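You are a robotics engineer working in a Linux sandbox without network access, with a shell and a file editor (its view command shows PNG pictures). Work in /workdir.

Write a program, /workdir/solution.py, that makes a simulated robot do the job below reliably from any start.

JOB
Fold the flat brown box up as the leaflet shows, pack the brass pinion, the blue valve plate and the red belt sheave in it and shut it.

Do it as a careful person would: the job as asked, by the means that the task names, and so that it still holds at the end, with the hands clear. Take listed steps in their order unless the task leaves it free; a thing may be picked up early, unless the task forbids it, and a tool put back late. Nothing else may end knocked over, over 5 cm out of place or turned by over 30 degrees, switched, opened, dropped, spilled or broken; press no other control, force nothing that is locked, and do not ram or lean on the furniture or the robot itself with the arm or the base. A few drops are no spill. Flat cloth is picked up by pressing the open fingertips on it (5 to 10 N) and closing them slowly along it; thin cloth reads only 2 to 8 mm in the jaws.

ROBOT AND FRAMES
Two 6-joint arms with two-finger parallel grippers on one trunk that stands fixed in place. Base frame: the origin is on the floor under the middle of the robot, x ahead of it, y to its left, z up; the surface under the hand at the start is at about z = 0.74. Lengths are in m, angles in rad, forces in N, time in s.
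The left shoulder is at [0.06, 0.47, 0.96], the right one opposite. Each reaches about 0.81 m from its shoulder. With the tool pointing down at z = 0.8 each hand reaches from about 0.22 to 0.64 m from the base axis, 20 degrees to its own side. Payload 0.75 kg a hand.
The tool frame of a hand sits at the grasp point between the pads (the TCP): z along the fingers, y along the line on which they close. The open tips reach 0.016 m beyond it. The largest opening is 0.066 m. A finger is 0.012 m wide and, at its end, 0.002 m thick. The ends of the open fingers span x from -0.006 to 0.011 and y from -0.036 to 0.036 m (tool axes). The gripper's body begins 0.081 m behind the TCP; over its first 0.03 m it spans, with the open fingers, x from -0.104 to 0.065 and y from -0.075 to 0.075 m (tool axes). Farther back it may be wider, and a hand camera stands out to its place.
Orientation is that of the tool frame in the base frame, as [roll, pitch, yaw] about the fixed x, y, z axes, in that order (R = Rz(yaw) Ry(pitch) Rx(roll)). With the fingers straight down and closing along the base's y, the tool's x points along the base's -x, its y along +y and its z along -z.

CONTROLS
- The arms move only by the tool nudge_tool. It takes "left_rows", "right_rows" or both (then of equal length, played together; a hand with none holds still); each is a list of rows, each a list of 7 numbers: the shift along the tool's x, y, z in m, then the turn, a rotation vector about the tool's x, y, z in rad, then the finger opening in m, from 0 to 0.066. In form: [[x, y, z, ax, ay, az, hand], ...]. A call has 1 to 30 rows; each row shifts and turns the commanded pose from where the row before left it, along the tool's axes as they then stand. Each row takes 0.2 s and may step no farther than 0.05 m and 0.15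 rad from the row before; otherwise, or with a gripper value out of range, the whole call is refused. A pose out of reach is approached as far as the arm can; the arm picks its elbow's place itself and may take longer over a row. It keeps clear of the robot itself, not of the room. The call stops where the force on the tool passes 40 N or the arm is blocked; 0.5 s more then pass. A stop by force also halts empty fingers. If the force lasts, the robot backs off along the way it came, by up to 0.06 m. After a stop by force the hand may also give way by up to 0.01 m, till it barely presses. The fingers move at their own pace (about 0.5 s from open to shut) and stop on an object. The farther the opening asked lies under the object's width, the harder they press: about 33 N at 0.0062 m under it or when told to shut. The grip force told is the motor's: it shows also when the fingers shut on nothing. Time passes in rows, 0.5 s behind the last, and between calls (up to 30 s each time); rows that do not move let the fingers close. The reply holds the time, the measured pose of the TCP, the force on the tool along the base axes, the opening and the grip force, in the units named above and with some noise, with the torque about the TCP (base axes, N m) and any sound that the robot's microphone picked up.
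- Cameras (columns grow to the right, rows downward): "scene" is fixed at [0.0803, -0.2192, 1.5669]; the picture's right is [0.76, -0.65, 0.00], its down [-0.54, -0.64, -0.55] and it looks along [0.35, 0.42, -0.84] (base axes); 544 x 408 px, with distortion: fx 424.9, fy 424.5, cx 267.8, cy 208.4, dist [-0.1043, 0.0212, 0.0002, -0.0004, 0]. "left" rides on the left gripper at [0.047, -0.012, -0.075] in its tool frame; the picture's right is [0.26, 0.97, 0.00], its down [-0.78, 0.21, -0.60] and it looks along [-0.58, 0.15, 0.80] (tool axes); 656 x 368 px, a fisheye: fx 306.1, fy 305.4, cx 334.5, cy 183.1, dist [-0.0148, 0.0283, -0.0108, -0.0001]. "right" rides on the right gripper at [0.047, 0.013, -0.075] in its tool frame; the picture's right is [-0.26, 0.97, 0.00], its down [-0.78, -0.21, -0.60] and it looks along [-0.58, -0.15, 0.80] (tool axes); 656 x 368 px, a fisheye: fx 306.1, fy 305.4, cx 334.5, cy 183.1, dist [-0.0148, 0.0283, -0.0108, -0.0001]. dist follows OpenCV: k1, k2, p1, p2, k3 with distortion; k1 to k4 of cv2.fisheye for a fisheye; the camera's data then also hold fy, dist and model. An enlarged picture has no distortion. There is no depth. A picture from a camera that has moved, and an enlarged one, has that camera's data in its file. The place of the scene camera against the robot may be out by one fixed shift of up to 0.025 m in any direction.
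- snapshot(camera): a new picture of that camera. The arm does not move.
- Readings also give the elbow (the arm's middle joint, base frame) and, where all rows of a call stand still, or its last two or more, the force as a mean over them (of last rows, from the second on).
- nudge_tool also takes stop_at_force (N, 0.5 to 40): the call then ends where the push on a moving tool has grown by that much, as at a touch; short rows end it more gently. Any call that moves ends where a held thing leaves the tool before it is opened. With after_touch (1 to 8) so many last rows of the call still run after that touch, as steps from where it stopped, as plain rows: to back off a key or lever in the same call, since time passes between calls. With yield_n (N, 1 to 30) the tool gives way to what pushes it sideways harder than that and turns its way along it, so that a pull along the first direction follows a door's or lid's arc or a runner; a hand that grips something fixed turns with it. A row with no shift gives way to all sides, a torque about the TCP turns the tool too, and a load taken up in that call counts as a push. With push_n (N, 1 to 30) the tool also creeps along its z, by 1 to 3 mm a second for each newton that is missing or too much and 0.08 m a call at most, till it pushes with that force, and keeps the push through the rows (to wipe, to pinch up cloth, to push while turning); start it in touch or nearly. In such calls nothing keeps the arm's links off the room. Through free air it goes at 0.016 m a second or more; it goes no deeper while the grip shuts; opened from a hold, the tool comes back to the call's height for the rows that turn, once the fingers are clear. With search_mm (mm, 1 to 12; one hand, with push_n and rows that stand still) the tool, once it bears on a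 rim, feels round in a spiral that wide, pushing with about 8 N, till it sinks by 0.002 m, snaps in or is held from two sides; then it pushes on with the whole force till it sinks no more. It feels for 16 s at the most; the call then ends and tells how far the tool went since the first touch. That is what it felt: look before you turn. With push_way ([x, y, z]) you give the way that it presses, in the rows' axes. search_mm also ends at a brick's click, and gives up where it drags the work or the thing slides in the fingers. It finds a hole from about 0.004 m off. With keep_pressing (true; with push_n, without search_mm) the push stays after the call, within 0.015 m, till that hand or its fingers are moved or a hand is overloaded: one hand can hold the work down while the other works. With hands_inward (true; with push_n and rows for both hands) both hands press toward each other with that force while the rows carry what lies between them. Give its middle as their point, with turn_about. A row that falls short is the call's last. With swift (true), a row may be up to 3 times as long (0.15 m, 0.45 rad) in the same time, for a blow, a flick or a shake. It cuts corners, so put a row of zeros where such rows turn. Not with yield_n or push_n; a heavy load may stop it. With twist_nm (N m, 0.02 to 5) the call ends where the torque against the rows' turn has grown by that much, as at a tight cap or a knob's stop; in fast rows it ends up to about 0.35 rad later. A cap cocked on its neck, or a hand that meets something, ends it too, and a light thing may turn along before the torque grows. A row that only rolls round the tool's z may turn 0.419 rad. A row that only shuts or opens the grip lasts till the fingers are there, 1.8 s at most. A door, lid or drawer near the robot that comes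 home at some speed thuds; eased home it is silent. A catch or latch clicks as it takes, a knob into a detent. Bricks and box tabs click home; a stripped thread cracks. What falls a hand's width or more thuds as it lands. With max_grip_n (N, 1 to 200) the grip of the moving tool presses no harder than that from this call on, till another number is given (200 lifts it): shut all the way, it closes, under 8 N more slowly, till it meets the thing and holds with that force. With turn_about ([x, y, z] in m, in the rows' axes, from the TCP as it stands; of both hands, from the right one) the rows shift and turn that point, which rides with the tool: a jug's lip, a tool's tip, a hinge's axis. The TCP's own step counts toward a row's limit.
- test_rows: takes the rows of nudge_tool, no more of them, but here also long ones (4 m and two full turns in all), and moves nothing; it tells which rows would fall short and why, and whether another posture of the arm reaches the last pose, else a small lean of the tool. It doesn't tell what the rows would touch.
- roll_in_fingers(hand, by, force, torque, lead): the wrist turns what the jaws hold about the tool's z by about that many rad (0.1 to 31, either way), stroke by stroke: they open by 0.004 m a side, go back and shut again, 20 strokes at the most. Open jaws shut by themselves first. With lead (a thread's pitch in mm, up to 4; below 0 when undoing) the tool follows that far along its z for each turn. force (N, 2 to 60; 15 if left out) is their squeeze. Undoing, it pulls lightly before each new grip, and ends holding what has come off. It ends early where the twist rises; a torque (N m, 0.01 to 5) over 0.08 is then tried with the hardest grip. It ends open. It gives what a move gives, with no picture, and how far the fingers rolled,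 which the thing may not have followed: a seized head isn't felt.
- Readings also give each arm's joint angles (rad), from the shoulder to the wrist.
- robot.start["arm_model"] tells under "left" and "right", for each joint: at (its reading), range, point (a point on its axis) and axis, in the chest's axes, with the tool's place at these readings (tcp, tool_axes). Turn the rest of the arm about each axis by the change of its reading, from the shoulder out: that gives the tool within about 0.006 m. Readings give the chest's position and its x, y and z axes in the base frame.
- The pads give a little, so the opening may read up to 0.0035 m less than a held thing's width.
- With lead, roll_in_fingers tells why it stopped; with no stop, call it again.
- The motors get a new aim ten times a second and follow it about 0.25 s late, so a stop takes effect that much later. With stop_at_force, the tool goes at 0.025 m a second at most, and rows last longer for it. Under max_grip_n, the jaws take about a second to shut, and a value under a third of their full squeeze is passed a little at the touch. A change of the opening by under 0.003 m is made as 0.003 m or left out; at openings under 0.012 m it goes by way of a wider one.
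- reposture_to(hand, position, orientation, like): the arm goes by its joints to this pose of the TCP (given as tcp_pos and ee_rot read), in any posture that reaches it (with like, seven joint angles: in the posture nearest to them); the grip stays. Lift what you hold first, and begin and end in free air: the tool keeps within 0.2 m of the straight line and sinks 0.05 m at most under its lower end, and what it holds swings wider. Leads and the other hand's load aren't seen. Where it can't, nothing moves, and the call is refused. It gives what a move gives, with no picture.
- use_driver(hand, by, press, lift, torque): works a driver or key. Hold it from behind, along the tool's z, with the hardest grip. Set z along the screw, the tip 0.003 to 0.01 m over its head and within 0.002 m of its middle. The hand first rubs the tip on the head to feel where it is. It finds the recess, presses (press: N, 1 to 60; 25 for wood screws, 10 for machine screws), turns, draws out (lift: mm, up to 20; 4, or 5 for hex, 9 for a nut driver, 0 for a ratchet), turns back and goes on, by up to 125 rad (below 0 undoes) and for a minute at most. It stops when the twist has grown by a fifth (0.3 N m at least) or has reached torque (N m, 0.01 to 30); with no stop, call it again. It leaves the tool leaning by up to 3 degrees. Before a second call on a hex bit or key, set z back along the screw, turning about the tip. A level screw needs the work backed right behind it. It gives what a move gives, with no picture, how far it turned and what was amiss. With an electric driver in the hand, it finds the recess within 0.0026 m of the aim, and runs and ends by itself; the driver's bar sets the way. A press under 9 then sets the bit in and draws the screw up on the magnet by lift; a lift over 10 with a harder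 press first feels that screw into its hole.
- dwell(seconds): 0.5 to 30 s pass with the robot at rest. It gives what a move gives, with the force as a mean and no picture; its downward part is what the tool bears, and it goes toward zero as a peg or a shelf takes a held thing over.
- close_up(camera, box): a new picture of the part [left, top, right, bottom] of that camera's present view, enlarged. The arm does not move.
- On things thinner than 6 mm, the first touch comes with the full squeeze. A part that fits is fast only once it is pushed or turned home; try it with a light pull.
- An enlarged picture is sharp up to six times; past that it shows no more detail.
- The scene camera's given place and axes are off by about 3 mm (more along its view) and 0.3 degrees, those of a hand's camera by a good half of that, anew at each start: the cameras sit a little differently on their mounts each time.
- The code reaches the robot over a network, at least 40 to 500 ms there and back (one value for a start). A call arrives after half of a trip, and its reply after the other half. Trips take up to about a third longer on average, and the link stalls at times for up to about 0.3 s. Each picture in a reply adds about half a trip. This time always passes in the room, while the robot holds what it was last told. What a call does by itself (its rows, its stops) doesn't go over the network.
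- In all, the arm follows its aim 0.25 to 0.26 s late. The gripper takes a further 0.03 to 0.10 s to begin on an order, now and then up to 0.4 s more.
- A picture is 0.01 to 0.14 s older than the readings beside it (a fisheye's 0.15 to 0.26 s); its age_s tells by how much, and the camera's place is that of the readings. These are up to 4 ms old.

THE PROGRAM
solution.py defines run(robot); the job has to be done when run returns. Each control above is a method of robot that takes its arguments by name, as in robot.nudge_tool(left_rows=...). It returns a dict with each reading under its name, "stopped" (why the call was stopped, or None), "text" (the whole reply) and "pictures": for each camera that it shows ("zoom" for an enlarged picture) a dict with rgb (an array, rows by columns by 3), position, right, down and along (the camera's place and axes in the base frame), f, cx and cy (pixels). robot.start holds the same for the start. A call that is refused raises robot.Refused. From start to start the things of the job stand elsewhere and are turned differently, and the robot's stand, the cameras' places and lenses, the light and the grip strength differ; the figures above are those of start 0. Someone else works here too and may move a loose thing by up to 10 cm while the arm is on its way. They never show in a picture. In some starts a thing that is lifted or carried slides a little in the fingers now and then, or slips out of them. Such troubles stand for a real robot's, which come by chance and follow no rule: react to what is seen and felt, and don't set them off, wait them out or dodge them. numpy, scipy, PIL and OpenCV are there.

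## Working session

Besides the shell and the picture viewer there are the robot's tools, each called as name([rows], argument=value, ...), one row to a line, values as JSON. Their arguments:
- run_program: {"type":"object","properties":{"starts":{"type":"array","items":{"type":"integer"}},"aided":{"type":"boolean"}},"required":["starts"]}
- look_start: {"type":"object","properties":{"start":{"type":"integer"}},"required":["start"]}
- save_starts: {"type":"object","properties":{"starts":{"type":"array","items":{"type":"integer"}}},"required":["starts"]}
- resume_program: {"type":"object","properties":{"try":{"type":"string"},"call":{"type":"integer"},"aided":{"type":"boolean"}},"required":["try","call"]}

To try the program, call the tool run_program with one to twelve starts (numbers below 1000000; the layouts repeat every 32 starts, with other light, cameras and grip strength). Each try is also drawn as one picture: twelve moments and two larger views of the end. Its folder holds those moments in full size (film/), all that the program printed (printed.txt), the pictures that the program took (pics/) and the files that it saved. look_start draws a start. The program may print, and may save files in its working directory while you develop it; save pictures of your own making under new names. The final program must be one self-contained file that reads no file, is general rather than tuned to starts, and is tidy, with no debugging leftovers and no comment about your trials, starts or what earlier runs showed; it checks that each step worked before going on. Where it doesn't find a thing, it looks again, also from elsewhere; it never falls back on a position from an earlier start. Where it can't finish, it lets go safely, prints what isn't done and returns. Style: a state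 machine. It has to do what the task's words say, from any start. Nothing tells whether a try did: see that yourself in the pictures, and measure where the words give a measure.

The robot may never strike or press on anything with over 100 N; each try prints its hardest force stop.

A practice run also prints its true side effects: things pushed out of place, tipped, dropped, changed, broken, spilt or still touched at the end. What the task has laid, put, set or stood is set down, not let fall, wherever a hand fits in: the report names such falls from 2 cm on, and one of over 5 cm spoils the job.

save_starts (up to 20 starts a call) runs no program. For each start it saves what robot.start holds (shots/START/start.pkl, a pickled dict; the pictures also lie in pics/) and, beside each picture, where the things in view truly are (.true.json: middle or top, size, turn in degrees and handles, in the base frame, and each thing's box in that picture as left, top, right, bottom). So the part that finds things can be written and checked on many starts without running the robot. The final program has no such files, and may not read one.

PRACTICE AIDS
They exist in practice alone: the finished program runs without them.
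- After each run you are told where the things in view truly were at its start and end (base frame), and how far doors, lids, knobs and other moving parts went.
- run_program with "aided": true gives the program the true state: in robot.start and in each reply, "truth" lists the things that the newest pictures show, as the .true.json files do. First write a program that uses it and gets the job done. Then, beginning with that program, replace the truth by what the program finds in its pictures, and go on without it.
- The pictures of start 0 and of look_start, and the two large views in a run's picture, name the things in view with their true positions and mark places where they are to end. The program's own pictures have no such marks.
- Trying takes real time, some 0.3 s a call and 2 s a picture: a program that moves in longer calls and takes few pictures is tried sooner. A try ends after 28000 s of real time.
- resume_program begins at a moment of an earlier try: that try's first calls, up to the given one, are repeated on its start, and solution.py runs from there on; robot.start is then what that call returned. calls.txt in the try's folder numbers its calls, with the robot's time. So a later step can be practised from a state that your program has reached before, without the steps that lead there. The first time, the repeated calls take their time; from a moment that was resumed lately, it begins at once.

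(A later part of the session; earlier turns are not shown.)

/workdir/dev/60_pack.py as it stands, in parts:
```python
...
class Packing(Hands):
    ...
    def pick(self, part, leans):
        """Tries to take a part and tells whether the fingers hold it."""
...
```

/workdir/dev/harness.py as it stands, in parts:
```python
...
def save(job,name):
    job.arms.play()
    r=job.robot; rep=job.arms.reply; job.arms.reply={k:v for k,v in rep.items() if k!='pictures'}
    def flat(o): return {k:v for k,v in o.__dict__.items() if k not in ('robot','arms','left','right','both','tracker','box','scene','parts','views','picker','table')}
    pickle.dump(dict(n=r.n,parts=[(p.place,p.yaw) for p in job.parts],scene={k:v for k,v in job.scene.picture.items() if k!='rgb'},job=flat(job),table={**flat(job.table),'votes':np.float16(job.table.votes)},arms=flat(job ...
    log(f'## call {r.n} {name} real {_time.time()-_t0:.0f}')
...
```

run_program(starts=[277,278,279,280,281,282,283,284,285,286,287,288])

```text
start 277: the program ran to its end; ended at 674 s after 309 calls; force stops 0; side effects: none; picture: runs/152_start277/film.png
truly, at the start (base frame, m): flat brown box middle [0.391, 0.177, 0.741], turned -13.0 degrees; brass pinion middle [0.413, -0.061, 0.749], turned 31.0 degrees; flat brown box inside top [0.392, 0.178, 0.743], turned -13.0 degrees; blue valve plate middle [0.354, -0.166, 0.749], turned 100.0 degrees; red belt sheave middle [0.648, -0.086, 0.749], turned 0.0 degrees; flat brown box inner wall middle [0.358, 0.03, 0.741], turned to 0.0 degrees (shut 90.0, open 0.0); flat brown box wall top middle [0.364, 0.055, 0.741], turned to -0.0 degrees (shut 90.0, open 0.0); flat brown box right front ear middle [0.48, 0.052, 0.741], turned to -0.0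 degrees (shut 90.0, open 0.0); flat brown box front wall middle [0.369, 0.08, 0.741], turned to -0.0 degrees (shut 90.0, open 0.0); flat brown box left front ear middle [0.258, 0.102, 0.741], turned to -0.0 degrees (shut 90.0, open 0.0); flat brown box left side middle [0.28, 0.202, 0.741], turned to 0.0 degrees (shut 90.0, open 0.0); flat brown box right side middle [0.503, 0.152, 0.741], turned to 0.0 degrees (shut 90.0, open 0.0); flat brown box left back ear middle [0.302, 0.298, 0.741], turned to 0.0 degrees (shut 90.0, open 0.0); flat brown box back wall middle [0.413, 0.274, 0.741], turned to -0.0 degrees (shut 90.0, open 0.0); flat brown box left lid wing middle [0.333, 0.391, 0.741], turned to 0.0 degrees (shut 90.0, open 0.0); flat brown box right back ear middle [0.524, 0.248, 0.741], turned to 0.0 degrees (shut 90.0, open 0.0)
truly, at the end (base frame, m): flat brown box middle [0.397, -0.016, 0.741], turned -1.0 degrees; flat brown box wall top middle [0.396, -0.089, 0.786], turned to 90.9 degrees (shut 90.0, open 0.0); flat brown box front wall middle [0.396, -0.093, 0.764], turned to 89.3 degrees (shut 90.0, open 0.0); flat brown box inner wall middle [0.396, -0.085, 0.764], turned to 88.2 degrees (shut 90.0, open 0.0); flat brown box lid flap middle [0.396, -0.081, 0.765], turned to 85.7 degrees (shut 90.0, open 0.0); flat brown box lid middle [0.397, -0.009, 0.785], turned to 93.8 degrees (shut 90.0, open 0.0); flat brown box left lid wing middle [0.311, -0.01, 0.768], turned to 92.6 degrees (shut 90.0, open 0.0); flat brown box left side middle [0.305, -0.015, 0.764], turned to 89.3 degrees (shut 90.0, open 0.0); flat brown box right side middle [0.489, -0.017, 0.764], turned to 89.5 degrees (shut 90.0, open 0.0); flat brown box back wall middle [0.398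, 0.062, 0.764], turned to 87.3 degrees (shut 90.0, open 0.0); flat brown box left back ear middle [0.331, 0.059, 0.764], turned to 89.4 degrees (shut 90.0, open 0.0); leaflet middle [0.737, 0.347, 0.873], turned -89.0 degrees
truly, parts that move: flat brown box inner wall turns from 90 (shut) to 0 (open) degrees: 0 at the start, 0 to 100.1 on the way, 88.2 at the end; flat brown box wall top turns from 90 (shut) to 0 (open) degrees: -0 at the start, -0.1 to 96.9 on the way, 90.9 at the end; flat brown box right front ear turns from 90 (shut) to 0 (open) degrees: -0 at the start, -30.8 to 135.5 on the way, 89.6 at the end; flat brown box front wall turns from 90 (shut) to 0 (open) degrees: -0 at the start, -0 to 90.9 on the way, 89.3 at the end; flat brown box left front ear turns from 90 (shut) to 0 (open) degrees: -0 at the start, -30.1 to 141.4 on the way, 89.6 at the end; flat brown box left side turns from 90 (shut) to 0 (open) degrees: 0 at the start, 0 to 147.3 on the way, 89.3 at the end; flat brown box right side turns from 90 (shut) to 0 (open) degrees: 0 at the start, 0 to 147.6 on the way, 89.5 at the end; flat brown box left back ear turns from 90 (shut) to 0 (open) degrees: 0 at the start, -30.1 to 140.8 on the way, 89.4 at the end
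The box is folded, packed and shut.

start 278: the program ran to its end; ended at 674 s after 305 calls; force stops 0; side effects: none; picture: runs/152_start278/film.png
truly, at the start (base frame, m): flat brown box middle [0.406, 0.016, 0.741], turned 33.0 degrees; brass pinion middle [0.528, -0.201, 0.749], turned -115.0 degrees; flat brown box inside top [0.405, 0.017, 0.743], turned 33.0 degrees; blue valve plate middle [0.609, -0.194, 0.749], turned 90.0 degrees; red belt sheave middle [0.344, -0.203, 0.749], turned -76.0 degrees; flat brown box back wall middle [0.352, 0.099, 0.741], turned to -0.0 degrees (shut 90.0, open 0.0); flat brown box lid middle [0.3, 0.178, 0.741], turned to -0.0 degrees (shut 90.0, open 0.0); flat brown box left back ear middle [0.257, 0.036, 0.741], turned to 0.0 degrees (shut 90.0, open 0.0); flat brown box right back ear middle [0.447, 0.161, 0.741], turned to 0.0 degrees (shut 90.0, open 0.0); flat brown box left lid wing middle [0.212, 0.123, 0.741], turned to 0.0 degrees (shut 90.0, open 0.0); flat brown box left front ear middle [0.366, -0.132, 0.741], turned to -0.0 degrees (shut 90.0, open 0.0); flat brown box right lid wing middle [0.386, 0.237, 0.741], turned to 0.0 degrees (shut 90.0, open 0.0); flat brown box left side middle [0.31, -0.046, 0.741], turned to 0.0 degrees (shut 90.0, open 0.0); flat brown box right side middle [0.502, 0.078, 0.741], turned to 0.0 degrees (shut 90.0, open 0.0); flat brown box lid flap middle [0.251, 0.253, 0.741], turned to 0.0 degrees (shut 90.0, open 0.0); flat brown box inner wall middle [0.488, -0.11, 0.741], turned to 0.0 degrees (shut 90.0, open 0.0)
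truly, at the end (base frame, m): flat brown box wall top middle [0.393, -0.086, 0.786], turned to 94.0 degrees (shut 90.0, open 0.0); flat brown box front wall middle [0.393, -0.089, 0.764], turned to 89.4 degrees (shut 90.0, open 0.0); flat brown box inner wall middle [0.393, -0.082, 0.764], turned to 85.1 degrees (shut 90.0, open 0.0); flat brown box lid flap middle [0.393, -0.077, 0.764], turned to 85.4 degrees (shut 90.0, open 0.0); flat brown box lid middle [0.393, -0.005, 0.784], turned to 94.2 degrees (shut 90.0, open 0.0); flat brown box left side middle [0.302, -0.012, 0.764], turned to 91.2 degrees (shut 90.0, open 0.0); flat brown box right side middle [0.484, -0.012, 0.764], turned to 91.5 degrees (shut 90.0, open 0.0); flat brown box back wall middle [0.393, 0.066, 0.764], turned to 87.4 degrees (shut 90.0, open 0.0)
truly, parts that move: flat brown box back wall turns from 90 (shut) to 0 (open) degrees: -0 at the start, -0.1 to 90.6 on the way, 87.4 at the end; flat brown box lid turns from 90 (shut) to 0 (open) degrees: -0 at the start, -0.1 to 94.2 on the way, 94.2 at the end; flat brown box left back ear turns from 90 (shut) to 0 (open) degrees: 0 at the start, -45 to 139.4 on the way, 90.2 at the end; flat brown box right back ear turns from 90 (shut) to 0 (open) degrees: 0 at the start, -58.4 to 121.9 on the way, 90.5 at the end; flat brown box left lid wing turns from 90 (shut) to 0 (open) degrees: 0 at the start, 0 to 161.1 on the way, 93.3 at the end; flat brown box left front ear turns from 90 (shut) to 0 (open) degrees: -0 at the start, -45.1 to 130.6 on the way, 89.6 at the end; flat brown box right lid wing turns from 90 (shut) to 0 (open) degrees: 0 at the start, 0 to 167.2 on the way, 95.8 at the end; flat brown box left side turns from 90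 (shut) to 0 (open) degrees: 0 at the start, 0 to 151 on the way, 91.2 at the end
The box is folded, packed and shut.

start 279: the program ran to its end; ended at 646 s after 326 calls; force stops 0; side effects: none; picture: runs/152_start279/film.png
truly, at the start (base frame, m): flat brown box middle [0.467, 0.204, 0.741], turned 9.0 degrees; brass pinion middle [0.579, -0.119, 0.749], turned 6.0 degrees; flat brown box inside top [0.467, 0.206, 0.743], turned 9.0 degrees; blue valve plate middle [0.469, -0.115, 0.749], turned 179.0 degrees; red belt sheave middle [0.327, -0.078, 0.749], turned -12.0 degrees; flat brown box left side middle [0.354, 0.186, 0.741], turned to 0.0 degrees (shut 90.0, open 0.0); flat brown box left back ear middle [0.339, 0.284, 0.741], turned to 0.0 degrees (shut 90.0, open 0.0); flat brown box left front ear middle [0.37, 0.086, 0.741], turned to -0.0 degrees (shut 90.0, open 0.0); flat brown box back wall middle [0.451, 0.302, 0.741], turned to -0.0 degrees (shut 90.0, open 0.0); flat brown box front wall middle [0.482, 0.106, 0.741], turned to -0.0 degrees (shut 90.0, open 0.0); flat brown box wall top middle [0.487, 0.081, 0.741], turned to -0.0 degrees (shut 90.0, open 0.0); flat brown box inner wall middle [0.491, 0.056, 0.741], turned to 0.0 degrees (shut 90.0, open 0.0); flat brown box left lid wing middle [0.333, 0.382, 0.741], turned to 0.0 degrees (shut 90.0, open 0.0); flat brown box right side middle [0.58, 0.222, 0.741], turned to 0.0 degrees (shut 90.0, open 0.0); flat brown box lid middle [0.437, 0.395, 0.741], turned to 0.0 degrees (shut 90.0, open 0.0); flat brown box right back ear middle [0.564, 0.32, 0.741], turned to 0.0 degrees (shut 90.0, open 0.0)
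truly, at the end (base frame, m): flat brown box wall top middle [0.396, -0.085, 0.787], turned to 87.1 degrees (shut 90.0, open 0.0); flat brown box front wall middle [0.396, -0.088, 0.764], turned to 89.3 degrees (shut 90.0, open 0.0); flat brown box inner wall middle [0.396, -0.081, 0.765], turned to 92.0 degrees (shut 90.0, open 0.0); flat brown box lid flap middle [0.396, -0.077, 0.766], turned to 86.0 degrees (shut 90.0, open 0.0); flat brown box lid middle [0.396, -0.004, 0.785], turned to 93.6 degrees (shut 90.0, open 0.0); flat brown box left side middle [0.304, -0.011, 0.764], turned to 89.3 degrees (shut 90.0, open 0.0); flat brown box right side middle [0.487, -0.012, 0.764], turned to 91.1 degrees (shut 90.0, open 0.0); flat brown box back wall middle [0.396, 0.066, 0.764], turned to 87.3 degrees (shut 90.0, open 0.0); leaflet middle [0.775, 0.19, 0.873], turned -89.0 degrees
truly, parts that move: flat brown box left side turns from 90 (shut) to 0 (open) degrees: 0 at the start, 0 to 149.6 on the way, 89.3 at the end; flat brown box left back ear turns from 90 (shut) to 0 (open) degrees: 0 at the start, -39.6 to 139 on the way, 89.4 at the end; flat brown box left front ear turns from 90 (shut) to 0 (open) degrees: -0 at the start, -39.6 to 143 on the way, 89.6 at the end; flat brown box back wall turns from 90 (shut) to 0 (open) degrees: -0 at the start, -0.2 to 90.6 on the way, 87.3 at the end; flat brown box front wall turns from 90 (shut) to 0 (open) degrees: -0 at the start, -0 to 90.7 on the way, 89.3 at the end; flat brown box wall top turns from 90 (shut) to 0 (open) degrees: -0 at the start, -0 to 96.9 on the way, 87.1 at the end; flat brown box inner wall turns from 90 (shut) to 0 (open) degrees: 0 at the start, -0.3 to 99.9 on the way, 92 at the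 end; flat brown box left lid wing turns from 90 (shut) to 0 (open) degrees: 0 at the start, 0 to 160.1 on the way, 92.1 at the end
The box is folded, packed and shut.

start 280: the program ran to its end; ended at 632 s after 300 calls; force stops 0; side effects: none; picture: runs/152_start280/film.png
truly, at the start (base frame, m): flat brown box middle [0.449, 0.104, 0.741], turned 5.0 degrees; brass pinion middle [0.519, -0.194, 0.749], turned -149.0 degrees; flat brown box inside top [0.449, 0.105, 0.743], turned 5.0 degrees; blue valve plate middle [0.428, -0.156, 0.749], turned -5.0 degrees; red belt sheave middle [0.604, -0.146, 0.749], turned 140.0 degrees; flat brown box left side middle [0.336, 0.094, 0.741], turned to 0.0 degrees (shut 90.0, open 0.0); flat brown box back wall middle [0.441, 0.203, 0.741], turned to -0.0 degrees (shut 90.0, open 0.0); flat brown box left back ear middle [0.328, 0.193, 0.741], turned to 0.0 degrees (shut 90.0, open 0.0); flat brown box front wall middle [0.458, 0.005, 0.741], turned to -0.0 degrees (shut 90.0, open 0.0); flat brown box left front ear middle [0.344, -0.007, 0.741], turned to -0.0 degrees (shut 90.0, open 0.0); flat brown box lid middle [0.433, 0.296, 0.741], turned to 0.0 degrees (shut 90.0, open 0.0); flat brown box left lid wing middle [0.329, 0.291, 0.741], turned to 0.0 degrees (shut 90.0, open 0.0); flat brown box right side middle [0.563, 0.113, 0.741], turned to 0.0 degrees (shut 90.0, open 0.0); flat brown box wall top middle [0.46, -0.021, 0.741], turned to -0.0 degrees (shut 90.0, open 0.0); flat brown box right back ear middle [0.555, 0.212, 0.741], turned to 0.0 degrees (shut 90.0, open 0.0); flat brown box inner wall middle [0.462, -0.046, 0.741], turned to 0.0 degrees (shut 90.0, open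 0.0)
truly, at the end (base frame, m): flat brown box middle [0.391, -0.016, 0.741], turned 0.0 degrees; flat brown box inside top [0.391, -0.014, 0.743], turned 0.0 degrees; flat brown box wall top middle [0.391, -0.09, 0.786], turned to 90.7 degrees (shut 90.0, open 0.0); flat brown box front wall middle [0.391, -0.093, 0.764], turned to 89.3 degrees (shut 90.0, open 0.0); flat brown box inner wall middle [0.391, -0.086, 0.764], turned to 88.4 degrees (shut 90.0, open 0.0); flat brown box lid flap middle [0.391, -0.081, 0.767], turned to 86.2 degrees (shut 90.0, open 0.0); flat brown box lid middle [0.391, -0.009, 0.786], turned to 93.3 degrees (shut 90.0, open 0.0); flat brown box left lid wing middle [0.305, -0.012, 0.769], turned to 94.0 degrees (shut 90.0, open 0.0); flat brown box left side middle [0.299, -0.016, 0.764], turned to 89.2 degrees (shut 90.0, open 0.0); flat brown box right side middle [0.482, -0.016, 0.764], turned to 91.4 degrees (shut 90.0, open 0.0); flat brown box back wall middle [0.391, 0.062, 0.764], turned to 87.3 degrees (shut 90.0, open 0.0)
truly, parts that move: flat brown box left side turns from 90 (shut) to 0 (open) degrees: 0 at the start, 0 to 149 on the way, 89.2 at the end; flat brown box back wall turns from 90 (shut) to 0 (open) degrees: -0 at the start, -0.3 to 90.6 on the way, 87.3 at the end; flat brown box left back ear turns from 90 (shut) to 0 (open) degrees: 0 at the start, -37.6 to 139.9 on the way, 89.3 at the end; flat brown box front wall turns from 90 (shut) to 0 (open) degrees: -0 at the start, -0 to 90.9 on the way, 89.3 at the end; flat brown box left front ear turns from 90 (shut) to 0 (open) degrees: -0 at the start, -37.7 to 130.3 on the way, 89.6 at the end; flat brown box lid turns from 90 (shut) to 0 (open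) degrees: 0 at the start, -0.1 to 93.3 on the way, 93.3 at the end; flat brown box left lid wing turns from 90 (shut) to 0 (open) degrees: 0 at the start, 0 to 161.9 on the way, 94 at the end; flat brown box right side turns from 90 (shut) to 0 (open) degrees: 0 at the start, 0 to 149 on the way, 91.4 at the end
The box is folded, packed and shut.

start 281: the program ran to its end; ended at 720 s after 326 calls; force stops 0; side effects: none; picture: runs/152_start281/film.png
truly, at the start (base frame, m): flat brown box middle [0.437, 0.119, 0.741], turned -173.0 degrees; brass pinion middle [0.566, -0.262, 0.749], turned 81.0 degrees; flat brown box inside top [0.437, 0.117, 0.743], turned -173.0 degrees; blue valve plate middle [0.346, -0.183, 0.749], turned -91.0 degrees; red belt sheave middle [0.445, -0.294, 0.749], turned 108.0 degrees; flat brown box right side middle [0.324, 0.105, 0.741], turned to 0.0 degrees (shut 90.0, open 0.0); flat brown box right back ear middle [0.336, 0.007, 0.741], turned to 0.0 degrees (shut 90.0, open 0.0); flat brown box right front ear middle [0.311, 0.206, 0.741], turned to -0.0 degrees (shut 90.0, open 0.0); flat brown box back wall middle [0.45, 0.02, 0.741], turned to -0.0 degrees (shut 90.0, open 0.0); flat brown box front wall middle [0.425, 0.217, 0.741], turned to -0.0 degrees (shut 90.0, open 0.0); flat brown box wall top middle [0.422, 0.243, 0.741], turned to -0.0 degrees (shut 90.0, open 0.0); flat brown box right lid wing middle [0.358, -0.089, 0.741], turned to 0.0 degrees (shut 90.0, open 0.0); flat brown box inner wall middle [0.418, 0.268, 0.741], turned to 0.0 degrees (shut 90.0, open 0.0); flat brown box lid middle [0.461, -0.073, 0.741], turned to 0.0 degrees (shut 90.0, open 0.0); flat brown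 box left side middle [0.55, 0.133, 0.741], turned to 0.0 degrees (shut 90.0, open 0.0); flat brown box lid flap middle [0.472, -0.162, 0.741], turned to 0.0 degrees (shut 90.0, open 0.0)
truly, at the end (base frame, m): flat brown box wall top middle [0.395, -0.09, 0.786], turned to 91.2 degrees (shut 90.0, open 0.0); flat brown box front wall middle [0.395, -0.093, 0.764], turned to 89.3 degrees (shut 90.0, open 0.0); flat brown box lid flap middle [0.395, -0.082, 0.768], turned to 86.7 degrees (shut 90.0, open 0.0); flat brown box inner wall middle [0.395, -0.086, 0.764], turned to 87.9 degrees (shut 90.0, open 0.0); flat brown box lid middle [0.396, -0.01, 0.787], turned to 92.7 degrees (shut 90.0, open 0.0); flat brown box left side middle [0.304, -0.015, 0.764], turned to 90.5 degrees (shut 90.0, open 0.0); flat brown box right side middle [0.487, -0.018, 0.764], turned to 90.1 degrees (shut 90.0, open 0.0); flat brown box back wall middle [0.397, 0.061, 0.764], turned to 87.2 degrees (shut 90.0, open 0.0)
truly, parts that move: flat brown box right side turns from 90 (shut) to 0 (open) degrees: 0 at the start, -0.1 to 150.8 on the way, 90.1 at the end; flat brown box right back ear turns from 90 (shut) to 0 (open) degrees: 0 at the start, -43.5 to 136.3 on the way, 89.4 at the end; flat brown box right front ear turns from 90 (shut) to 0 (open) degrees: -0 at the start, -43.6 to 140.9 on the way, 89.6 at the end; flat brown box back wall turns from 90 (shut) to 0 (open) degrees: -0 at the start, -0.2 to 90.6 on the way, 87.2 at the end; flat brown box front wall turns from 90 (shut) to 0 (open) degrees: -0 at the start, -0.1 to 90.9 on the way, 89.3 at the end; flat brown box wall top turns from 90 (shut) to 0 (open) degrees: -0 at the start, -0.1 to 98 on the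 way, 91.2 at the end; flat brown box right lid wing turns from 90 (shut) to 0 (open) degrees: 0 at the start, 0 to 170.8 on the way, 97.2 at the end; flat brown box inner wall turns from 90 (shut) to 0 (open) degrees: 0 at the start, -0.5 to 107 on the way, 87.9 at the end
The box is folded, packed and shut.

start 282: the program ran to its end; ended at 901 s after 374 calls; force stops 0; side effects: none; picture: runs/152_start282/film.png
truly, at the start (base frame, m): flat brown box middle [0.334, 0.156, 0.741], turned 81.0 degrees; brass pinion middle [0.397, -0.048, 0.749], turned 127.0 degrees; flat brown box inside top [0.332, 0.156, 0.743], turned 81.0 degrees; blue valve plate middle [0.575, 0.262, 0.749], turned -134.0 degrees; red belt sheave middle [0.518, 0.022, 0.749], turned -82.0 degrees; flat brown box right side middle [0.352, 0.269, 0.741], turned to 0.0 degrees (shut 90.0, open 0.0); flat brown box right front ear middle [0.453, 0.252, 0.741], turned to -0.0 degrees (shut 90.0, open 0.0); flat brown box right back ear middle [0.255, 0.285, 0.741], turned to 0.0 degrees (shut 90.0, open 0.0); leaflet middle [0.568, 0.545, 0.873], turned -47.0 degrees; flat brown box left side middle [0.315, 0.043, 0.741], turned to 0.0 degrees (shut 90.0, open 0.0); flat brown box front wall middle [0.432, 0.14, 0.741], turned to -0.0 degrees (shut 90.0, open 0.0); flat brown box wall top middle [0.457, 0.136, 0.741], turned to -0.0 degrees (shut 90.0, open 0.0); flat brown box left back ear middle [0.218, 0.06, 0.741], turned to 0.0 degrees (shut 90.0, open 0.0); flat brown box inner wall middle [0.482, 0.131, 0.741], turned to -0.0 degrees (shut 90.0, open 0.0); flat brown box left front ear middle [0.416, 0.027, 0.741], turned to -0.0 degrees (shut 90.0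, open 0.0); flat brown box back wall middle [0.236, 0.172, 0.741], turned to -0.0 degrees (shut 90.0, open 0.0)
truly, at the end (base frame, m): flat brown box middle [0.402, 0.006, 0.741], turned 0.0 degrees; flat brown box wall top middle [0.402, -0.067, 0.786], turned to 94.3 degrees (shut 90.0, open 0.0); flat brown box front wall middle [0.402, -0.07, 0.764], turned to 89.4 degrees (shut 90.0, open 0.0); flat brown box inner wall middle [0.402, -0.063, 0.764], turned to 84.8 degrees (shut 90.0, open 0.0); flat brown box lid flap middle [0.402, -0.059, 0.765], turned to 85.6 degrees (shut 90.0, open 0.0); flat brown box lid middle [0.402, 0.013, 0.785], turned to 94.0 degrees (shut 90.0, open 0.0); leaflet middle [0.568, 0.545, 0.873], turned -47.0 degrees; flat brown box left side middle [0.311, 0.007, 0.764], turned to 89.7 degrees (shut 90.0, open 0.0); flat brown box right lid wing middle [0.487, 0.011, 0.768], turned to 98.5 degrees (shut 90.0, open 0.0); flat brown box right side middle [0.494, 0.006, 0.764], turned to 89.7 degrees (shut 90.0, open 0.0); flat brown box back wall middle [0.403, 0.084, 0.764], turned to 87.3 degrees (shut 90.0, open 0.0); flat brown box right back ear middle [0.469, 0.08, 0.764], turned to 89.4 degrees (shut 90.0, open 0.0)
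truly, parts that move: flat brown box right side turns from 90 (shut) to 0 (open) degrees: 0 at the start, 0 to 147 on the way, 89.7 at the end; flat brown box right front ear turns from 90 (shut) to 0 (open) degrees: -0 at the start, -28.5 to 134.7 on the way, 89.6 at the end; flat brown box right back ear turns from 90 (shut) to 0 (open) degrees: 0 at the start, -28.5 to 132.4 on the way, 89.4 at the end; flat brown box left side turns from 90 (shut) to 0 (open) degrees: 0 at the start, 0 to 150.3 on the way, 89.7 at the end; flat brown box front wall turns from 90 (shut) to 0 (open) degrees: -0 at the start, -0.1 to 90.7 on the way, 89.4 at the end; flat brown box wall top turns from 90 (shut) to 0 (open) degrees: -0 at the start, -0.1 to 94.3 on the way, 94.3 at the end; flat brown box left back ear turns from 90 (shut) to 0 (open) degrees: 0 at the start, -42.7 to 140.6 on the way, 89.4 at the end; flat brown box inner wall turns from 90 (shut) to 0 (open) degrees: -0 at the start, -0 to 100 on the way, 84.8 at the end
The box is folded, packed and shut.

start 283: the program ran to its end; ended at 721 s after 304 calls; force stops 0; side effects: none; picture: runs/152_start283/film.png
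truly, at the start (base frame, m): flat brown box middle [0.42, 0.14, 0.741], turned -23.0 degrees; brass pinion middle [0.602, -0.184, 0.749], turned -65.0 degrees; flat brown box inside top [0.42, 0.141, 0.743], turned -23.0 degrees; blue valve plate middle [0.392, -0.085, 0.749], turned 43.0 degrees; red belt sheave middle [0.52, -0.142, 0.749], turned 5.0 degrees; flat brown box inner wall middle [0.36, 0.001, 0.741], turned to 0.0 degrees (shut 90.0, open 0.0); flat brown box left side middle [0.315, 0.185, 0.741], turned to 0.0 degrees (shut 90.0, open 0.0); flat brown box wall top middle [0.37, 0.025, 0.741], turned to -0.0 degrees (shut 90.0, open 0.0); flat brown box left front ear middle [0.275, 0.091, 0.741], turned to -0.0 degrees (shut 90.0, open 0.0); flat brown box front wall middle [0.38, 0.048, 0.741], turned to -0.0 degrees (shut 90.0, open 0.0); flat brown box left back ear middle [0.354, 0.275, 0.741], turned to 0.0 degrees (shut 90.0, open 0.0); flat brown box right front ear middle [0.484, 0.001, 0.741], turned to -0.0 degrees (shut 90.0, open 0.0); flat brown box back wall middle [0.459, 0.231, 0.741], turned to -0.0 degrees (shut 90.0, open 0.0); flat brown box right side middle [0.525, 0.095, 0.741], turned to 0.0 degrees (shut 90.0, open 0.0); flat brown box left lid wing middle [0.401, 0.361, 0.741], turned to 0.0 degrees (shut 90.0, open 0.0); flat brown box lid middle [0.496, 0.317, 0.741], turned to 0.0 degrees (shut 90.0, open 0.0)
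truly, at the end (base frame, m): flat brown box wall top middle [0.394, -0.09, 0.787], turned to 88.9 degrees (shut 90.0, open 0.0); flat brown box front wall middle [0.394, -0.093, 0.764], turned to 89.3 degrees (shut 90.0, open 0.0); flat brown box inner wall middle [0.394, -0.086, 0.765], turned to 90.2 degrees (shut 90.0, open 0.0); flat brown box lid flap middle [0.394, -0.081, 0.765], turned to 85.6 degrees (shut 90.0, open 0.0); flat brown box lid middle [0.394, -0.009, 0.785], turned to 94.0 degrees (shut 90.0, open 0.0); flat brown box left lid wing middle [0.308, -0.011, 0.768], turned to 93.9 degrees (shut 90.0, open 0.0); flat brown box left side middle [0.302, -0.016, 0.764], turned to 89.4 degrees (shut 90.0, open 0.0); flat brown box right side middle [0.486, -0.016, 0.764], turned to 89.4 degrees (shut 90.0, open 0.0); flat brown box back wall middle [0.394, 0.062, 0.764], turned to 87.3 degrees (shut 90.0, open 0.0); flat brown box left back ear middle [0.328, 0.058, 0.764], turned to 89.4 degrees (shut 90.0, open 0.0); leaflet middle [0.757, 0.241, 0.873], turned -93.0 degrees
truly, parts that move: flat brown box inner wall turns from 90 (shut) to 0 (open) degrees: 0 at the start, 0 to 108.9 on the way, 90.2 at the end; flat brown box left side turns from 90 (shut) to 0 (open) degrees: 0 at the start, 0 to 148.7 on the way, 89.4 at the end; flat brown box wall top turns from 90 (shut) to 0 (open) degrees: -0 at the start, -0.1 to 97.5 on the way, 88.9 at the end; flat brown box left front ear turns from 90 (shut) to 0 (open) degrees: -0 at the start, -35.8 to 134.2 on the way, 89.6 at the end; flat brown box front wall turns from 90 (shut) to 0 (open) degrees: -0 at the start, -0 to 90.8 on the way, 89.3 at the end; flat brown box left back ear turns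 from 90 (shut) to 0 (open) degrees: 0 at the start, -35.8 to 140.9 on the way, 89.4 at the end; flat brown box right front ear turns from 90 (shut) to 0 (open) degrees: -0 at the start, -39.2 to 134 on the way, 89.6 at the end; flat brown box back wall turns from 90 (shut) to 0 (open) degrees: -0 at the start, -0.1 to 90.6 on the way, 87.3 at the end
The box is folded, packed and shut.

start 284: the program ran to its end; ended at 776 s after 384 calls; force stops 0; side effects: none; picture: runs/152_start284/film.png
truly, at the start (base frame, m): flat brown box middle [0.35, 0.123, 0.741], turned 67.0 degrees; brass pinion middle [0.417, -0.076, 0.749], turned 12.0 degrees; flat brown box inside top [0.348, 0.123, 0.743], turned 67.0 degrees; blue valve plate middle [0.598, -0.049, 0.749], turned -155.0 degrees; red belt sheave middle [0.607, -0.206, 0.749], turned 172.0 degrees; flat brown box right side middle [0.394, 0.228, 0.741], turned to 0.0 degrees (shut 90.0, open 0.0); flat brown box right front ear middle [0.488, 0.188, 0.741], turned to -0.0 degrees (shut 90.0, open 0.0); flat brown box right back ear middle [0.303, 0.266, 0.741], turned to 0.0 degrees (shut 90.0, open 0.0); flat brown box front wall middle [0.441, 0.084, 0.741], turned to -0.0 degrees (shut 90.0, open 0.0); flat brown box wall top middle [0.465, 0.074, 0.741], turned to -0.0 degrees (shut 90.0, open 0.0); flat brown box back wall middle [0.258, 0.161, 0.741], turned to -0.0 degrees (shut 90.0, open 0.0); flat brown box inner wall middle [0.488, 0.064, 0.741], turned to 0.0 degrees (shut 90.0, open 0.0); leaflet middle [0.591, 0.415, 0.873], turned -52.0 degrees; flat brown box left front ear middle [0.399, -0.022, 0.741], turned to -0.0 degrees (shut 90.0, open 0.0); flat brown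 box right lid wing middle [0.209, 0.295, 0.741], turned to 0.0 degrees (shut 90.0, open 0.0); flat brown box left side middle [0.305, 0.017, 0.741], turned to 0.0 degrees (shut 90.0, open 0.0)
truly, at the end (base frame, m): flat brown box middle [0.399, -0.013, 0.741], turned -1.0 degrees; flat brown box wall top middle [0.399, -0.087, 0.786], turned to 91.5 degrees (shut 90.0, open 0.0); flat brown box front wall middle [0.399, -0.09, 0.764], turned to 89.4 degrees (shut 90.0, open 0.0); flat brown box inner wall middle [0.399, -0.083, 0.764], turned to 87.5 degrees (shut 90.0, open 0.0); flat brown box lid flap middle [0.399, -0.079, 0.765], turned to 85.7 degrees (shut 90.0, open 0.0); leaflet middle [0.591, 0.415, 0.873], turned -52.0 degrees; flat brown box lid middle [0.399, -0.006, 0.785], turned to 93.9 degrees (shut 90.0, open 0.0); flat brown box left lid wing middle [0.314, -0.008, 0.768], turned to 93.7 degrees (shut 90.0, open 0.0); flat brown box left side middle [0.308, -0.012, 0.764], turned to 89.4 degrees (shut 90.0, open 0.0); flat brown box right lid wing middle [0.485, -0.01, 0.768], turned to 95.9 degrees (shut 90.0, open 0.0); flat brown box right side middle [0.49, -0.014, 0.764], turned to 91.1 degrees (shut 90.0, open 0.0); flat brown box back wall middle [0.4, 0.064, 0.764], turned to 87.4 degrees (shut 90.0, open 0.0); flat brown box right back ear middle [0.466, 0.059, 0.763], turned to 90.5 degrees (shut 90.0, open 0.0)
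truly, parts that move: flat brown box right side turns from 90 (shut) to 0 (open) degrees: 0 at the start, 0 to 148.9 on the way, 91.1 at the end; flat brown box right front ear turns from 90 (shut) to 0 (open) degrees: -0 at the start, -36.4 to 134.2 on the way, 89.6 at the end; flat brown box right back ear turns from 90 (shut) to 0 (open) degrees: 0 at the start, -36.4 to 121.4 on the way, 90.5 at the end; flat brown box front wall turns from 90 (shut) to 0 (open) degrees: -0 at the start, -0 to 90.8 on the way, 89.4 at the end; flat brown box wall top turns from 90 (shut) to 0 (open) degrees: -0 at the start, -0.1 to 97.4 on the way, 91.5 at the end; flat brown box back wall turns from 90 (shut) to 0 (open) degrees: -0 at the start, -0.1 to 90.6 on the way, 87.4 at the end; flat brown box inner wall turns from 90 (shut) to 0 (open) degrees: 0 at the start, 0 to 107.7 on the way, 87.5 at the end; flat brown box left front ear turns from 90 (shut) to 0 (open) degrees: -0 at the start, -35.8 to 140.5 on the way, 89.6 at the end
Trying to shut the lid: the lid meets something on its way down
The box is folded, packed and shut.

start 285: the program ran to its end; ended at 760 s after 357 calls; force stops 0; side effects: none; picture: runs/152_start285/film.png
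truly, at the start (base frame, m): flat brown box middle [0.365, 0.299, 0.741], turned 149.0 degrees; brass pinion middle [0.412, -0.15, 0.749], turned -91.0 degrees; flat brown box inside top [0.364, 0.298, 0.743], turned 149.0 degrees; blue valve plate middle [0.326, -0.216, 0.749], turned -103.0 degrees; red belt sheave middle [0.518, 0.007, 0.749], turned 124.0 degrees; flat brown box left back ear middle [0.412, 0.156, 0.741], turned to 0.0 degrees (shut 90.0, open 0.0); flat brown box back wall middle [0.314, 0.214, 0.741], turned to -0.0 degrees (shut 90.0, open 0.0); flat brown box left side middle [0.463, 0.24, 0.741], turned to 0.0 degrees (shut 90.0, open 0.0); flat brown box left lid wing middle [0.353, 0.077, 0.741], turned to 0.0 degrees (shut 90.0, open 0.0); flat brown box lid middle [0.265, 0.134, 0.741], turned to 0.0 degrees (shut 90.0, open 0.0); flat brown box right back ear middle [0.216, 0.273, 0.741], turned to 0.0 degrees (shut 90.0, open 0.0); flat brown box left front ear middle [0.515, 0.327, 0.741], turned to -0.0 degrees (shut 90.0, open 0.0); flat brown box lid flap middle [0.219, 0.057, 0.741], turned to 0.0 degrees (shut 90.0, open 0.0); flat brown box front wall middle [0.416, 0.384, 0.741], turned to -0.0 degrees (shut 90.0, open 0.0); flat brown box right side middle [0.267, 0.358, 0.741], turned to 0.0 degrees (shut 90.0, open 0.0); flat brown box right lid wing middle [0.175, 0.185, 0.741], turned to 0.0 degrees (shut 90.0, open 0.0)
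truly, at the end (base frame, m): flat brown box middle [0.393, -0.019, 0.741], turned -1.0 degrees; flat brown box inside top [0.393, -0.018, 0.743], turned -1.0 degrees; flat brown box wall top middle [0.392, -0.093, 0.786], turned to 91.3 degrees (shut 90.0, open 0.0); flat brown box front wall middle [0.392, -0.096, 0.764], turned to 89.4 degrees (shut 90.0, open 0.0); flat brown box inner wall middle [0.392, -0.089, 0.764], turned to 87.8 degrees (shut 90.0, open 0.0); flat brown box lid flap middle [0.392, -0.085, 0.766], turned to 85.9 degrees (shut 90.0, open 0.0); flat brown box lid middle [0.393, -0.012, 0.785], turned to 93.7 degrees (shut 90.0, open 0.0); flat brown box left lid wing middle [0.308, -0.014, 0.768], turned to 95.8 degrees (shut 90.0, open 0.0); flat brown box left side middle [0.302, -0.018, 0.764], turned to 90.4 degrees (shut 90.0, open 0.0); flat brown box right side middle [0.485, -0.021, 0.764], turned to 90.3 degrees (shut 90.0, open 0.0); flat brown box back wall middle [0.394, 0.058, 0.764], turned to 87.3 degrees (shut 90.0, open 0.0); leaflet middle [0.739, 0.252, 0.873], turned -91.0 degrees
truly, parts that move: flat brown box left back ear turns from 90 (shut) to 0 (open) degrees: 0 at the start, -49.5 to 140.3 on the way, 89.4 at the end; flat brown box back wall turns from 90 (shut) to 0 (open) degrees: -0 at the start, -0.2 to 90.6 on the way, 87.3 at the end; flat brown box left side turns from 90 (shut) to 0 (open) degrees: 0 at the start, -0.1 to 152.1 on the way, 90.4 at the end; flat brown box left lid wing turns from 90 (shut) to 0 (open) degrees: 0 at the start, -0.1 to 165.7 on the way, 95.8 at the end; flat brown box lid turns from 90 (shut) to 0 (open) degrees: 0 at the start, -0.1 to 93.7 on the way, 93.7 at the end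; flat brown box right back ear turns from 90 (shut) to 0 (open) degrees: 0 at the start, -46.6 to 125 on the way, 94.1 at the end; flat brown box left front ear turns from 90 (shut) to 0 (open) degrees: -0 at the start, -49.6 to 132.8 on the way, 89.6 at the end; flat brown box lid flap turns from 90 (shut) to 0 (open) degrees: 0 at the start, 0 to 98 on the way, 85.9 at the end
The box is folded, packed and shut.

start 286: the program ran to its end; ended at 599 s after 293 calls; force stops 0; side effects: none; picture: runs/152_start286/film.png
truly, at the start (base frame, m): flat brown box middle [0.414, 0.029, 0.741], turned -5.0 degrees; brass pinion middle [0.592, -0.093, 0.749], turned 16.0 degrees; flat brown box inside top [0.415, 0.031, 0.743], turned -5.0 degrees; blue valve plate middle [0.381, -0.185, 0.749], turned -104.0 degrees; red belt sheave middle [0.566, -0.175, 0.749], turned -160.0 degrees; flat brown box left front ear middle [0.292, -0.063, 0.741], turned to -0.0 degrees (shut 90.0, open 0.0); flat brown box inner wall middle [0.402, -0.121, 0.741], turned to 0.0 degrees (shut 90.0, open 0.0); flat brown box left side middle [0.301, 0.039, 0.741], turned to 0.0 degrees (shut 90.0, open 0.0); flat brown box wall top middle [0.404, -0.095, 0.741], turned to -0.0 degrees (shut 90.0, open 0.0); flat brown box left back ear middle [0.309, 0.137, 0.741], turned to 0.0 degrees (shut 90.0, open 0.0); flat brown box front wall middle [0.406, -0.07, 0.741], turned to -0.0 degrees (shut 90.0, open 0.0); flat brown box back wall middle [0.423, 0.128, 0.741], turned to -0.0 degrees (shut 90.0, open 0.0); flat brown box left lid wing middle [0.327, 0.233, 0.741], turned to 0.0 degrees (shut 90.0, open 0.0); flat brown box right front ear middle [0.52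, -0.081, 0.741], turned to -0.0 degrees (shut 90.0, open 0.0); flat brown box lid middle [0.43, 0.222, 0.741], turned to 0.0 degrees (shut 90.0, open 0.0); flat brown box right side middle [0.528, 0.02, 0.741], turned to 0.0 degrees (shut 90.0, open 0.0)
truly, at the end (base frame, m): flat brown box wall top middle [0.391, -0.091, 0.787], turned to 86.8 degrees (shut 90.0, open 0.0); flat brown box front wall middle [0.391, -0.094, 0.764], turned to 89.3 degrees (shut 90.0, open 0.0); flat brown box inner wall middle [0.391, -0.087, 0.765], turned to 92.3 degrees (shut 90.0, open 0.0); flat brown box lid flap middle [0.391, -0.083, 0.763], turned to 84.9 degrees (shut 90.0, open 0.0); flat brown box lid middle [0.392, -0.01, 0.784], turned to 94.7 degrees (shut 90.0, open 0.0); flat brown box left side middle [0.3, -0.017, 0.764], turned to 89.5 degrees (shut 90.0, open 0.0); flat brown box left lid wing middle [0.306, -0.012, 0.767], turned to 94.5 degrees (shut 90.0, open 0.0); flat brown box right lid wing middle [0.477, -0.013, 0.767], turned to 95.4 degrees (shut 90.0, open 0.0); flat brown box right side middle [0.483, -0.018, 0.764], turned to 89.5 degrees (shut 90.0, open 0.0); flat brown box back wall middle [0.392, 0.06, 0.764], turned to 87.4 degrees (shut 90.0, open 0.0); flat brown box left back ear middle [0.326, 0.056, 0.764], turned to 89.4 degrees (shut 90.0, open 0.0)
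truly, parts that move: flat brown box left front ear turns from 90 (shut) to 0 (open) degrees: -0 at the start, -36.1 to 141.6 on the way, 89.6 at the end; flat brown box inner wall turns from 90 (shut) to 0 (open) degrees: 0 at the start, 0 to 107.4 on the way, 92.3 at the end; flat brown box left side turns from 90 (shut) to 0 (open) degrees: 0 at the start, 0 to 148.6 on the way, 89.5 at the end; flat brown box wall top turns from 90 (shut) to 0 (open) degrees: -0 at the start, -0.1 to 96.8 on the way, 86.8 at the end; flat brown box left back ear turns from 90 (shut) to 0 (open) degrees: 0 at the start, -36 to 132.1 on the way, 89.4 at the end; flat brown box front wall turns from 90 (shut) to 0 (open) degrees: -0 at the start, -0 to 90.8 on the way, 89.3 at the end; flat brown box back wall turns from 90 (shut) to 0 (open) degrees: -0 at the start, -0.1 to 90.5 on the way, 87.4 at the end; flat brown box left lid wing turns from 90 (shut) to 0 (open) degrees: 0 at the start, 0 to 164.9 on the way, 94.5 at the end
The box is folded, packed and shut.

start 287: the program ran to its end; ended at 683 s after 307 calls; force stops 0; side effects: none; picture: runs/152_start287/film.png
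truly, at the start (base frame, m): flat brown box middle [0.404, 0.149, 0.741], turned 20.0 degrees; brass pinion middle [0.512, -0.041, 0.749], turned -102.0 degrees; flat brown box inside top [0.403, 0.151, 0.743], turned 20.0 degrees; blue valve plate middle [0.424, -0.179, 0.749], turned 55.0 degrees; red belt sheave middle [0.394, -0.073, 0.749], turned 77.0 degrees; flat brown box back wall middle [0.37, 0.243, 0.741], turned to -0.0 degrees (shut 90.0, open 0.0); flat brown box right back ear middle [0.478, 0.281, 0.741], turned to 0.0 degrees (shut 90.0, open 0.0); flat brown box lid middle [0.338, 0.331, 0.741], turned to -0.0 degrees (shut 90.0, open 0.0); flat brown box right side middle [0.511, 0.188, 0.741], turned to 0.0 degrees (shut 90.0, open 0.0); flat brown box left back ear middle [0.263, 0.204, 0.741], turned to 0.0 degrees (shut 90.0, open 0.0); flat brown box right lid wing middle [0.435, 0.369, 0.741], turned to 0.0 degrees (shut 90.0, open 0.0); flat brown box left side middle [0.296, 0.111, 0.741], turned to 0.0 degrees (shut 90.0, open 0.0); flat brown box left lid wing middle [0.239, 0.299, 0.741], turned to 0.0 degrees (shut 90.0, open 0.0); flat brown box front wall middle [0.437, 0.056, 0.741], turned to -0.0 degrees (shut 90.0, open 0.0); flat brown box lid flap middle [0.308, 0.416, 0.741], turned to 0.0 degrees (shut 90.0, open 0.0); flat brown box left front ear middle [0.331, 0.015, 0.741], turned to -0.0 degrees (shut 90.0, open 0.0)
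truly, at the end (base frame, m): flat brown box middle [0.4, -0.015, 0.741], turned -1.0 degrees; flat brown box wall top middle [0.398, -0.088, 0.787], turned to 87.6 degrees (shut 90.0, open 0.0); flat brown box front wall middle [0.398, -0.092, 0.764], turned to 89.3 degrees (shut 90.0, open 0.0); flat brown box inner wall middle [0.399, -0.085, 0.765], turned to 91.5 degrees (shut 90.0, open 0.0); flat brown box lid flap middle [0.399, -0.08, 0.766], turned to 86.2 degrees (shut 90.0, open 0.0); flat brown box lid middle [0.4, -0.008, 0.785], turned to 93.4 degrees (shut 90.0, open 0.0); flat brown box left lid wing middle [0.314, -0.009, 0.768], turned to 94.7 degrees (shut 90.0, open 0.0); flat brown box left side middle [0.308, -0.014, 0.764], turned to 89.3 degrees (shut 90.0, open 0.0); flat brown box right side middle [0.49, -0.016, 0.764], turned to 91.6 degrees (shut 90.0, open 0.0); flat brown box back wall middle [0.401, 0.063, 0.764], turned to 87.5 degrees (shut 90.0, open 0.0); flat brown box left back ear middle [0.334, 0.06, 0.764], turned to 89.4 degrees (shut 90.0, open 0.0); leaflet middle [0.75, 0.195, 0.873], turned -83.0 degrees
truly, parts that move: flat brown box back wall turns from 90 (shut) to 0 (open) degrees: -0 at the start, -0.1 to 90.6 on the way, 87.5 at the end; flat brown box right back ear turns from 90 (shut) to 0 (open) degrees: 0 at the start, -36.8 to 122.4 on the way, 90.2 at the end; flat brown box lid turns from 90 (shut) to 0 (open) degrees: -0 at the start, -0.1 to 93.4 on the way, 93.4 at the end; flat brown box right side turns from 90 (shut) to 0 (open) degrees: 0 at the start, 0 to 149.1 on the way, 91.6 at the end; flat brown box left back ear turns from 90 (shut) to 0 (open) degrees: 0 at the start, -37.9 to 130.6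 on the way, 89.4 at the end; flat brown box right lid wing turns from 90 (shut) to 0 (open) degrees: 0 at the start, 0 to 168.8 on the way, 95.5 at the end; flat brown box left side turns from 90 (shut) to 0 (open) degrees: 0 at the start, 0 to 149 on the way, 89.3 at the end; flat brown box left lid wing turns from 90 (shut) to 0 (open) degrees: 0 at the start, 0 to 164.5 on the way, 94.7 at the end
The box is folded, packed and shut.

start 288: the program ran to its end; ended at 662 s after 312 calls; force stops 0; side effects: none; picture: runs/152_start288/film.png
truly, at the start (base frame, m): flat brown box middle [0.436, 0.18, 0.741], turned 21.0 degrees; brass pinion middle [0.35, -0.042, 0.749], turned -85.0 degrees; flat brown box inside top [0.436, 0.181, 0.743], turned 21.0 degrees; blue valve plate middle [0.382, -0.143, 0.749], turned -67.0 degrees; red belt sheave middle [0.464, -0.098, 0.749], turned -1.0 degrees; flat brown box left side middle [0.33, 0.139, 0.741], turned to 0.0 degrees (shut 90.0, open 0.0); flat brown box left back ear middle [0.295, 0.231, 0.741], turned to 0.0 degrees (shut 90.0, open 0.0); flat brown box left front ear middle [0.366, 0.044, 0.741], turned to -0.0 degrees (shut 90.0, open 0.0); flat brown box back wall middle [0.401, 0.273, 0.741], turned to -0.0 degrees (shut 90.0, open 0.0); flat brown box front wall middle [0.472, 0.087, 0.741], turned to -0.0 degrees (shut 90.0, open 0.0); flat brown box left lid wing middle [0.269, 0.326, 0.741], turned to 0.0 degrees (shut 90.0, open 0.0); flat brown box wall top middle [0.481, 0.063, 0.741], turned to -0.0 degrees (shut 90.0, open 0.0); flat brown box lid middle [0.367, 0.36, 0.741], turned to 0.0 degrees (shut 90.0, open 0.0); flat brown box inner wall middle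 [0.49, 0.039, 0.741], turned to 0.0 degrees (shut 90.0, open 0.0); flat brown box right side middle [0.543, 0.221, 0.741], turned to 0.0 degrees (shut 90.0, open 0.0); flat brown box right back ear middle [0.507, 0.313, 0.741], turned to 0.0 degrees (shut 90.0, open 0.0)
truly, at the end (base frame, m): flat brown box wall top middle [0.389, -0.086, 0.787], turned to 88.2 degrees (shut 90.0, open 0.0); flat brown box front wall middle [0.389, -0.089, 0.764], turned to 89.3 degrees (shut 90.0, open 0.0); flat brown box inner wall middle [0.389, -0.082, 0.765], turned to 90.9 degrees (shut 90.0, open 0.0); flat brown box lid flap middle [0.389, -0.077, 0.764], turned to 85.5 degrees (shut 90.0, open 0.0); flat brown box lid middle [0.39, -0.005, 0.785], turned to 94.1 degrees (shut 90.0, open 0.0); flat brown box left side middle [0.298, -0.011, 0.764], turned to 89.4 degrees (shut 90.0, open 0.0); flat brown box right side middle [0.481, -0.013, 0.764], turned to 90.9 degrees (shut 90.0, open 0.0); flat brown box back wall middle [0.39, 0.066, 0.764], turned to 87.4 degrees (shut 90.0, open 0.0); leaflet middle [0.734, 0.229, 0.873], turned -85.0 degrees
truly, parts that move: flat brown box left side turns from 90 (shut) to 0 (open) degrees: 0 at the start, 0 to 147.7 on the way, 89.4 at the end; flat brown box left back ear turns from 90 (shut) to 0 (open) degrees: 0 at the start, -32 to 138.5 on the way, 89.4 at the end; flat brown box left front ear turns from 90 (shut) to 0 (open) degrees: -0 at the start, -32 to 135 on the way, 89.6 at the end; flat brown box back wall turns from 90 (shut) to 0 (open) degrees: -0 at the start, -0 to 90.6 on the way, 87.4 at the end; flat brown box front wall turns from 90 (shut) to 0 (open) degrees: -0 at the start, -0 to 90.8 on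 the way, 89.3 at the end; flat brown box left lid wing turns from 90 (shut) to 0 (open) degrees: 0 at the start, 0 to 165.7 on the way, 94.7 at the end; flat brown box wall top turns from 90 (shut) to 0 (open) degrees: -0 at the start, -0.1 to 97.5 on the way, 88.2 at the end; flat brown box lid turns from 90 (shut) to 0 (open) degrees: 0 at the start, -0.1 to 94.1 on the way, 94.1 at the end
Carrying the blue valve plate: a move was cut short: stopped in row 6 (right hand): the held thing left the tool; the commanded pose is now the measured one
The box is folded, packed and shut.
```

```bash
cd /workdir && ls runs/152_start277/film; ls runs/152_start277/pics | grep zoom | grep png | tail -14 | tr '\n' ' '; python3 - <<'E'
import glob
from PIL import Image, ImageDraw
def sheet(pick,out):
    W,H=440,330
    M=Image.new('RGB',(4*W,3*H))
    for i,s in enumerate(range(277,289)):
        z=sorted(glob.glob(f'/workdir/runs/152_start{s}/pics/*zoom*.png'))
        im=Image.open(pick(z)).convert('RGB').resize((W,H)); ImageDraw.Draw(im).text((5,5),str(s),fill=(255,255,0))
        M.paste(im,(i%4*W,i//4*H))
    M.save(out)
sheet(lambda z:z[-1],'/tmp/end.png')
E
```

```text
00_0s.png
01_30s.png
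02_55s.png
03_82s.png
04_128s.png
05_187s.png
06_249s.png
07_351s.png
08_421s.png
09_508s.png
10_572s.png
11_674s.png
275_zoom.png 280_zoom.png 286_zoom.png 290_zoom.png 296_zoom.png 302_zoom.png 306_zoom.png 311_zoom.png 317_zoom.png 321_zoom.png 326_zoom.png 330_zoom.png 337_zoom.png 344_zoom.png 
```

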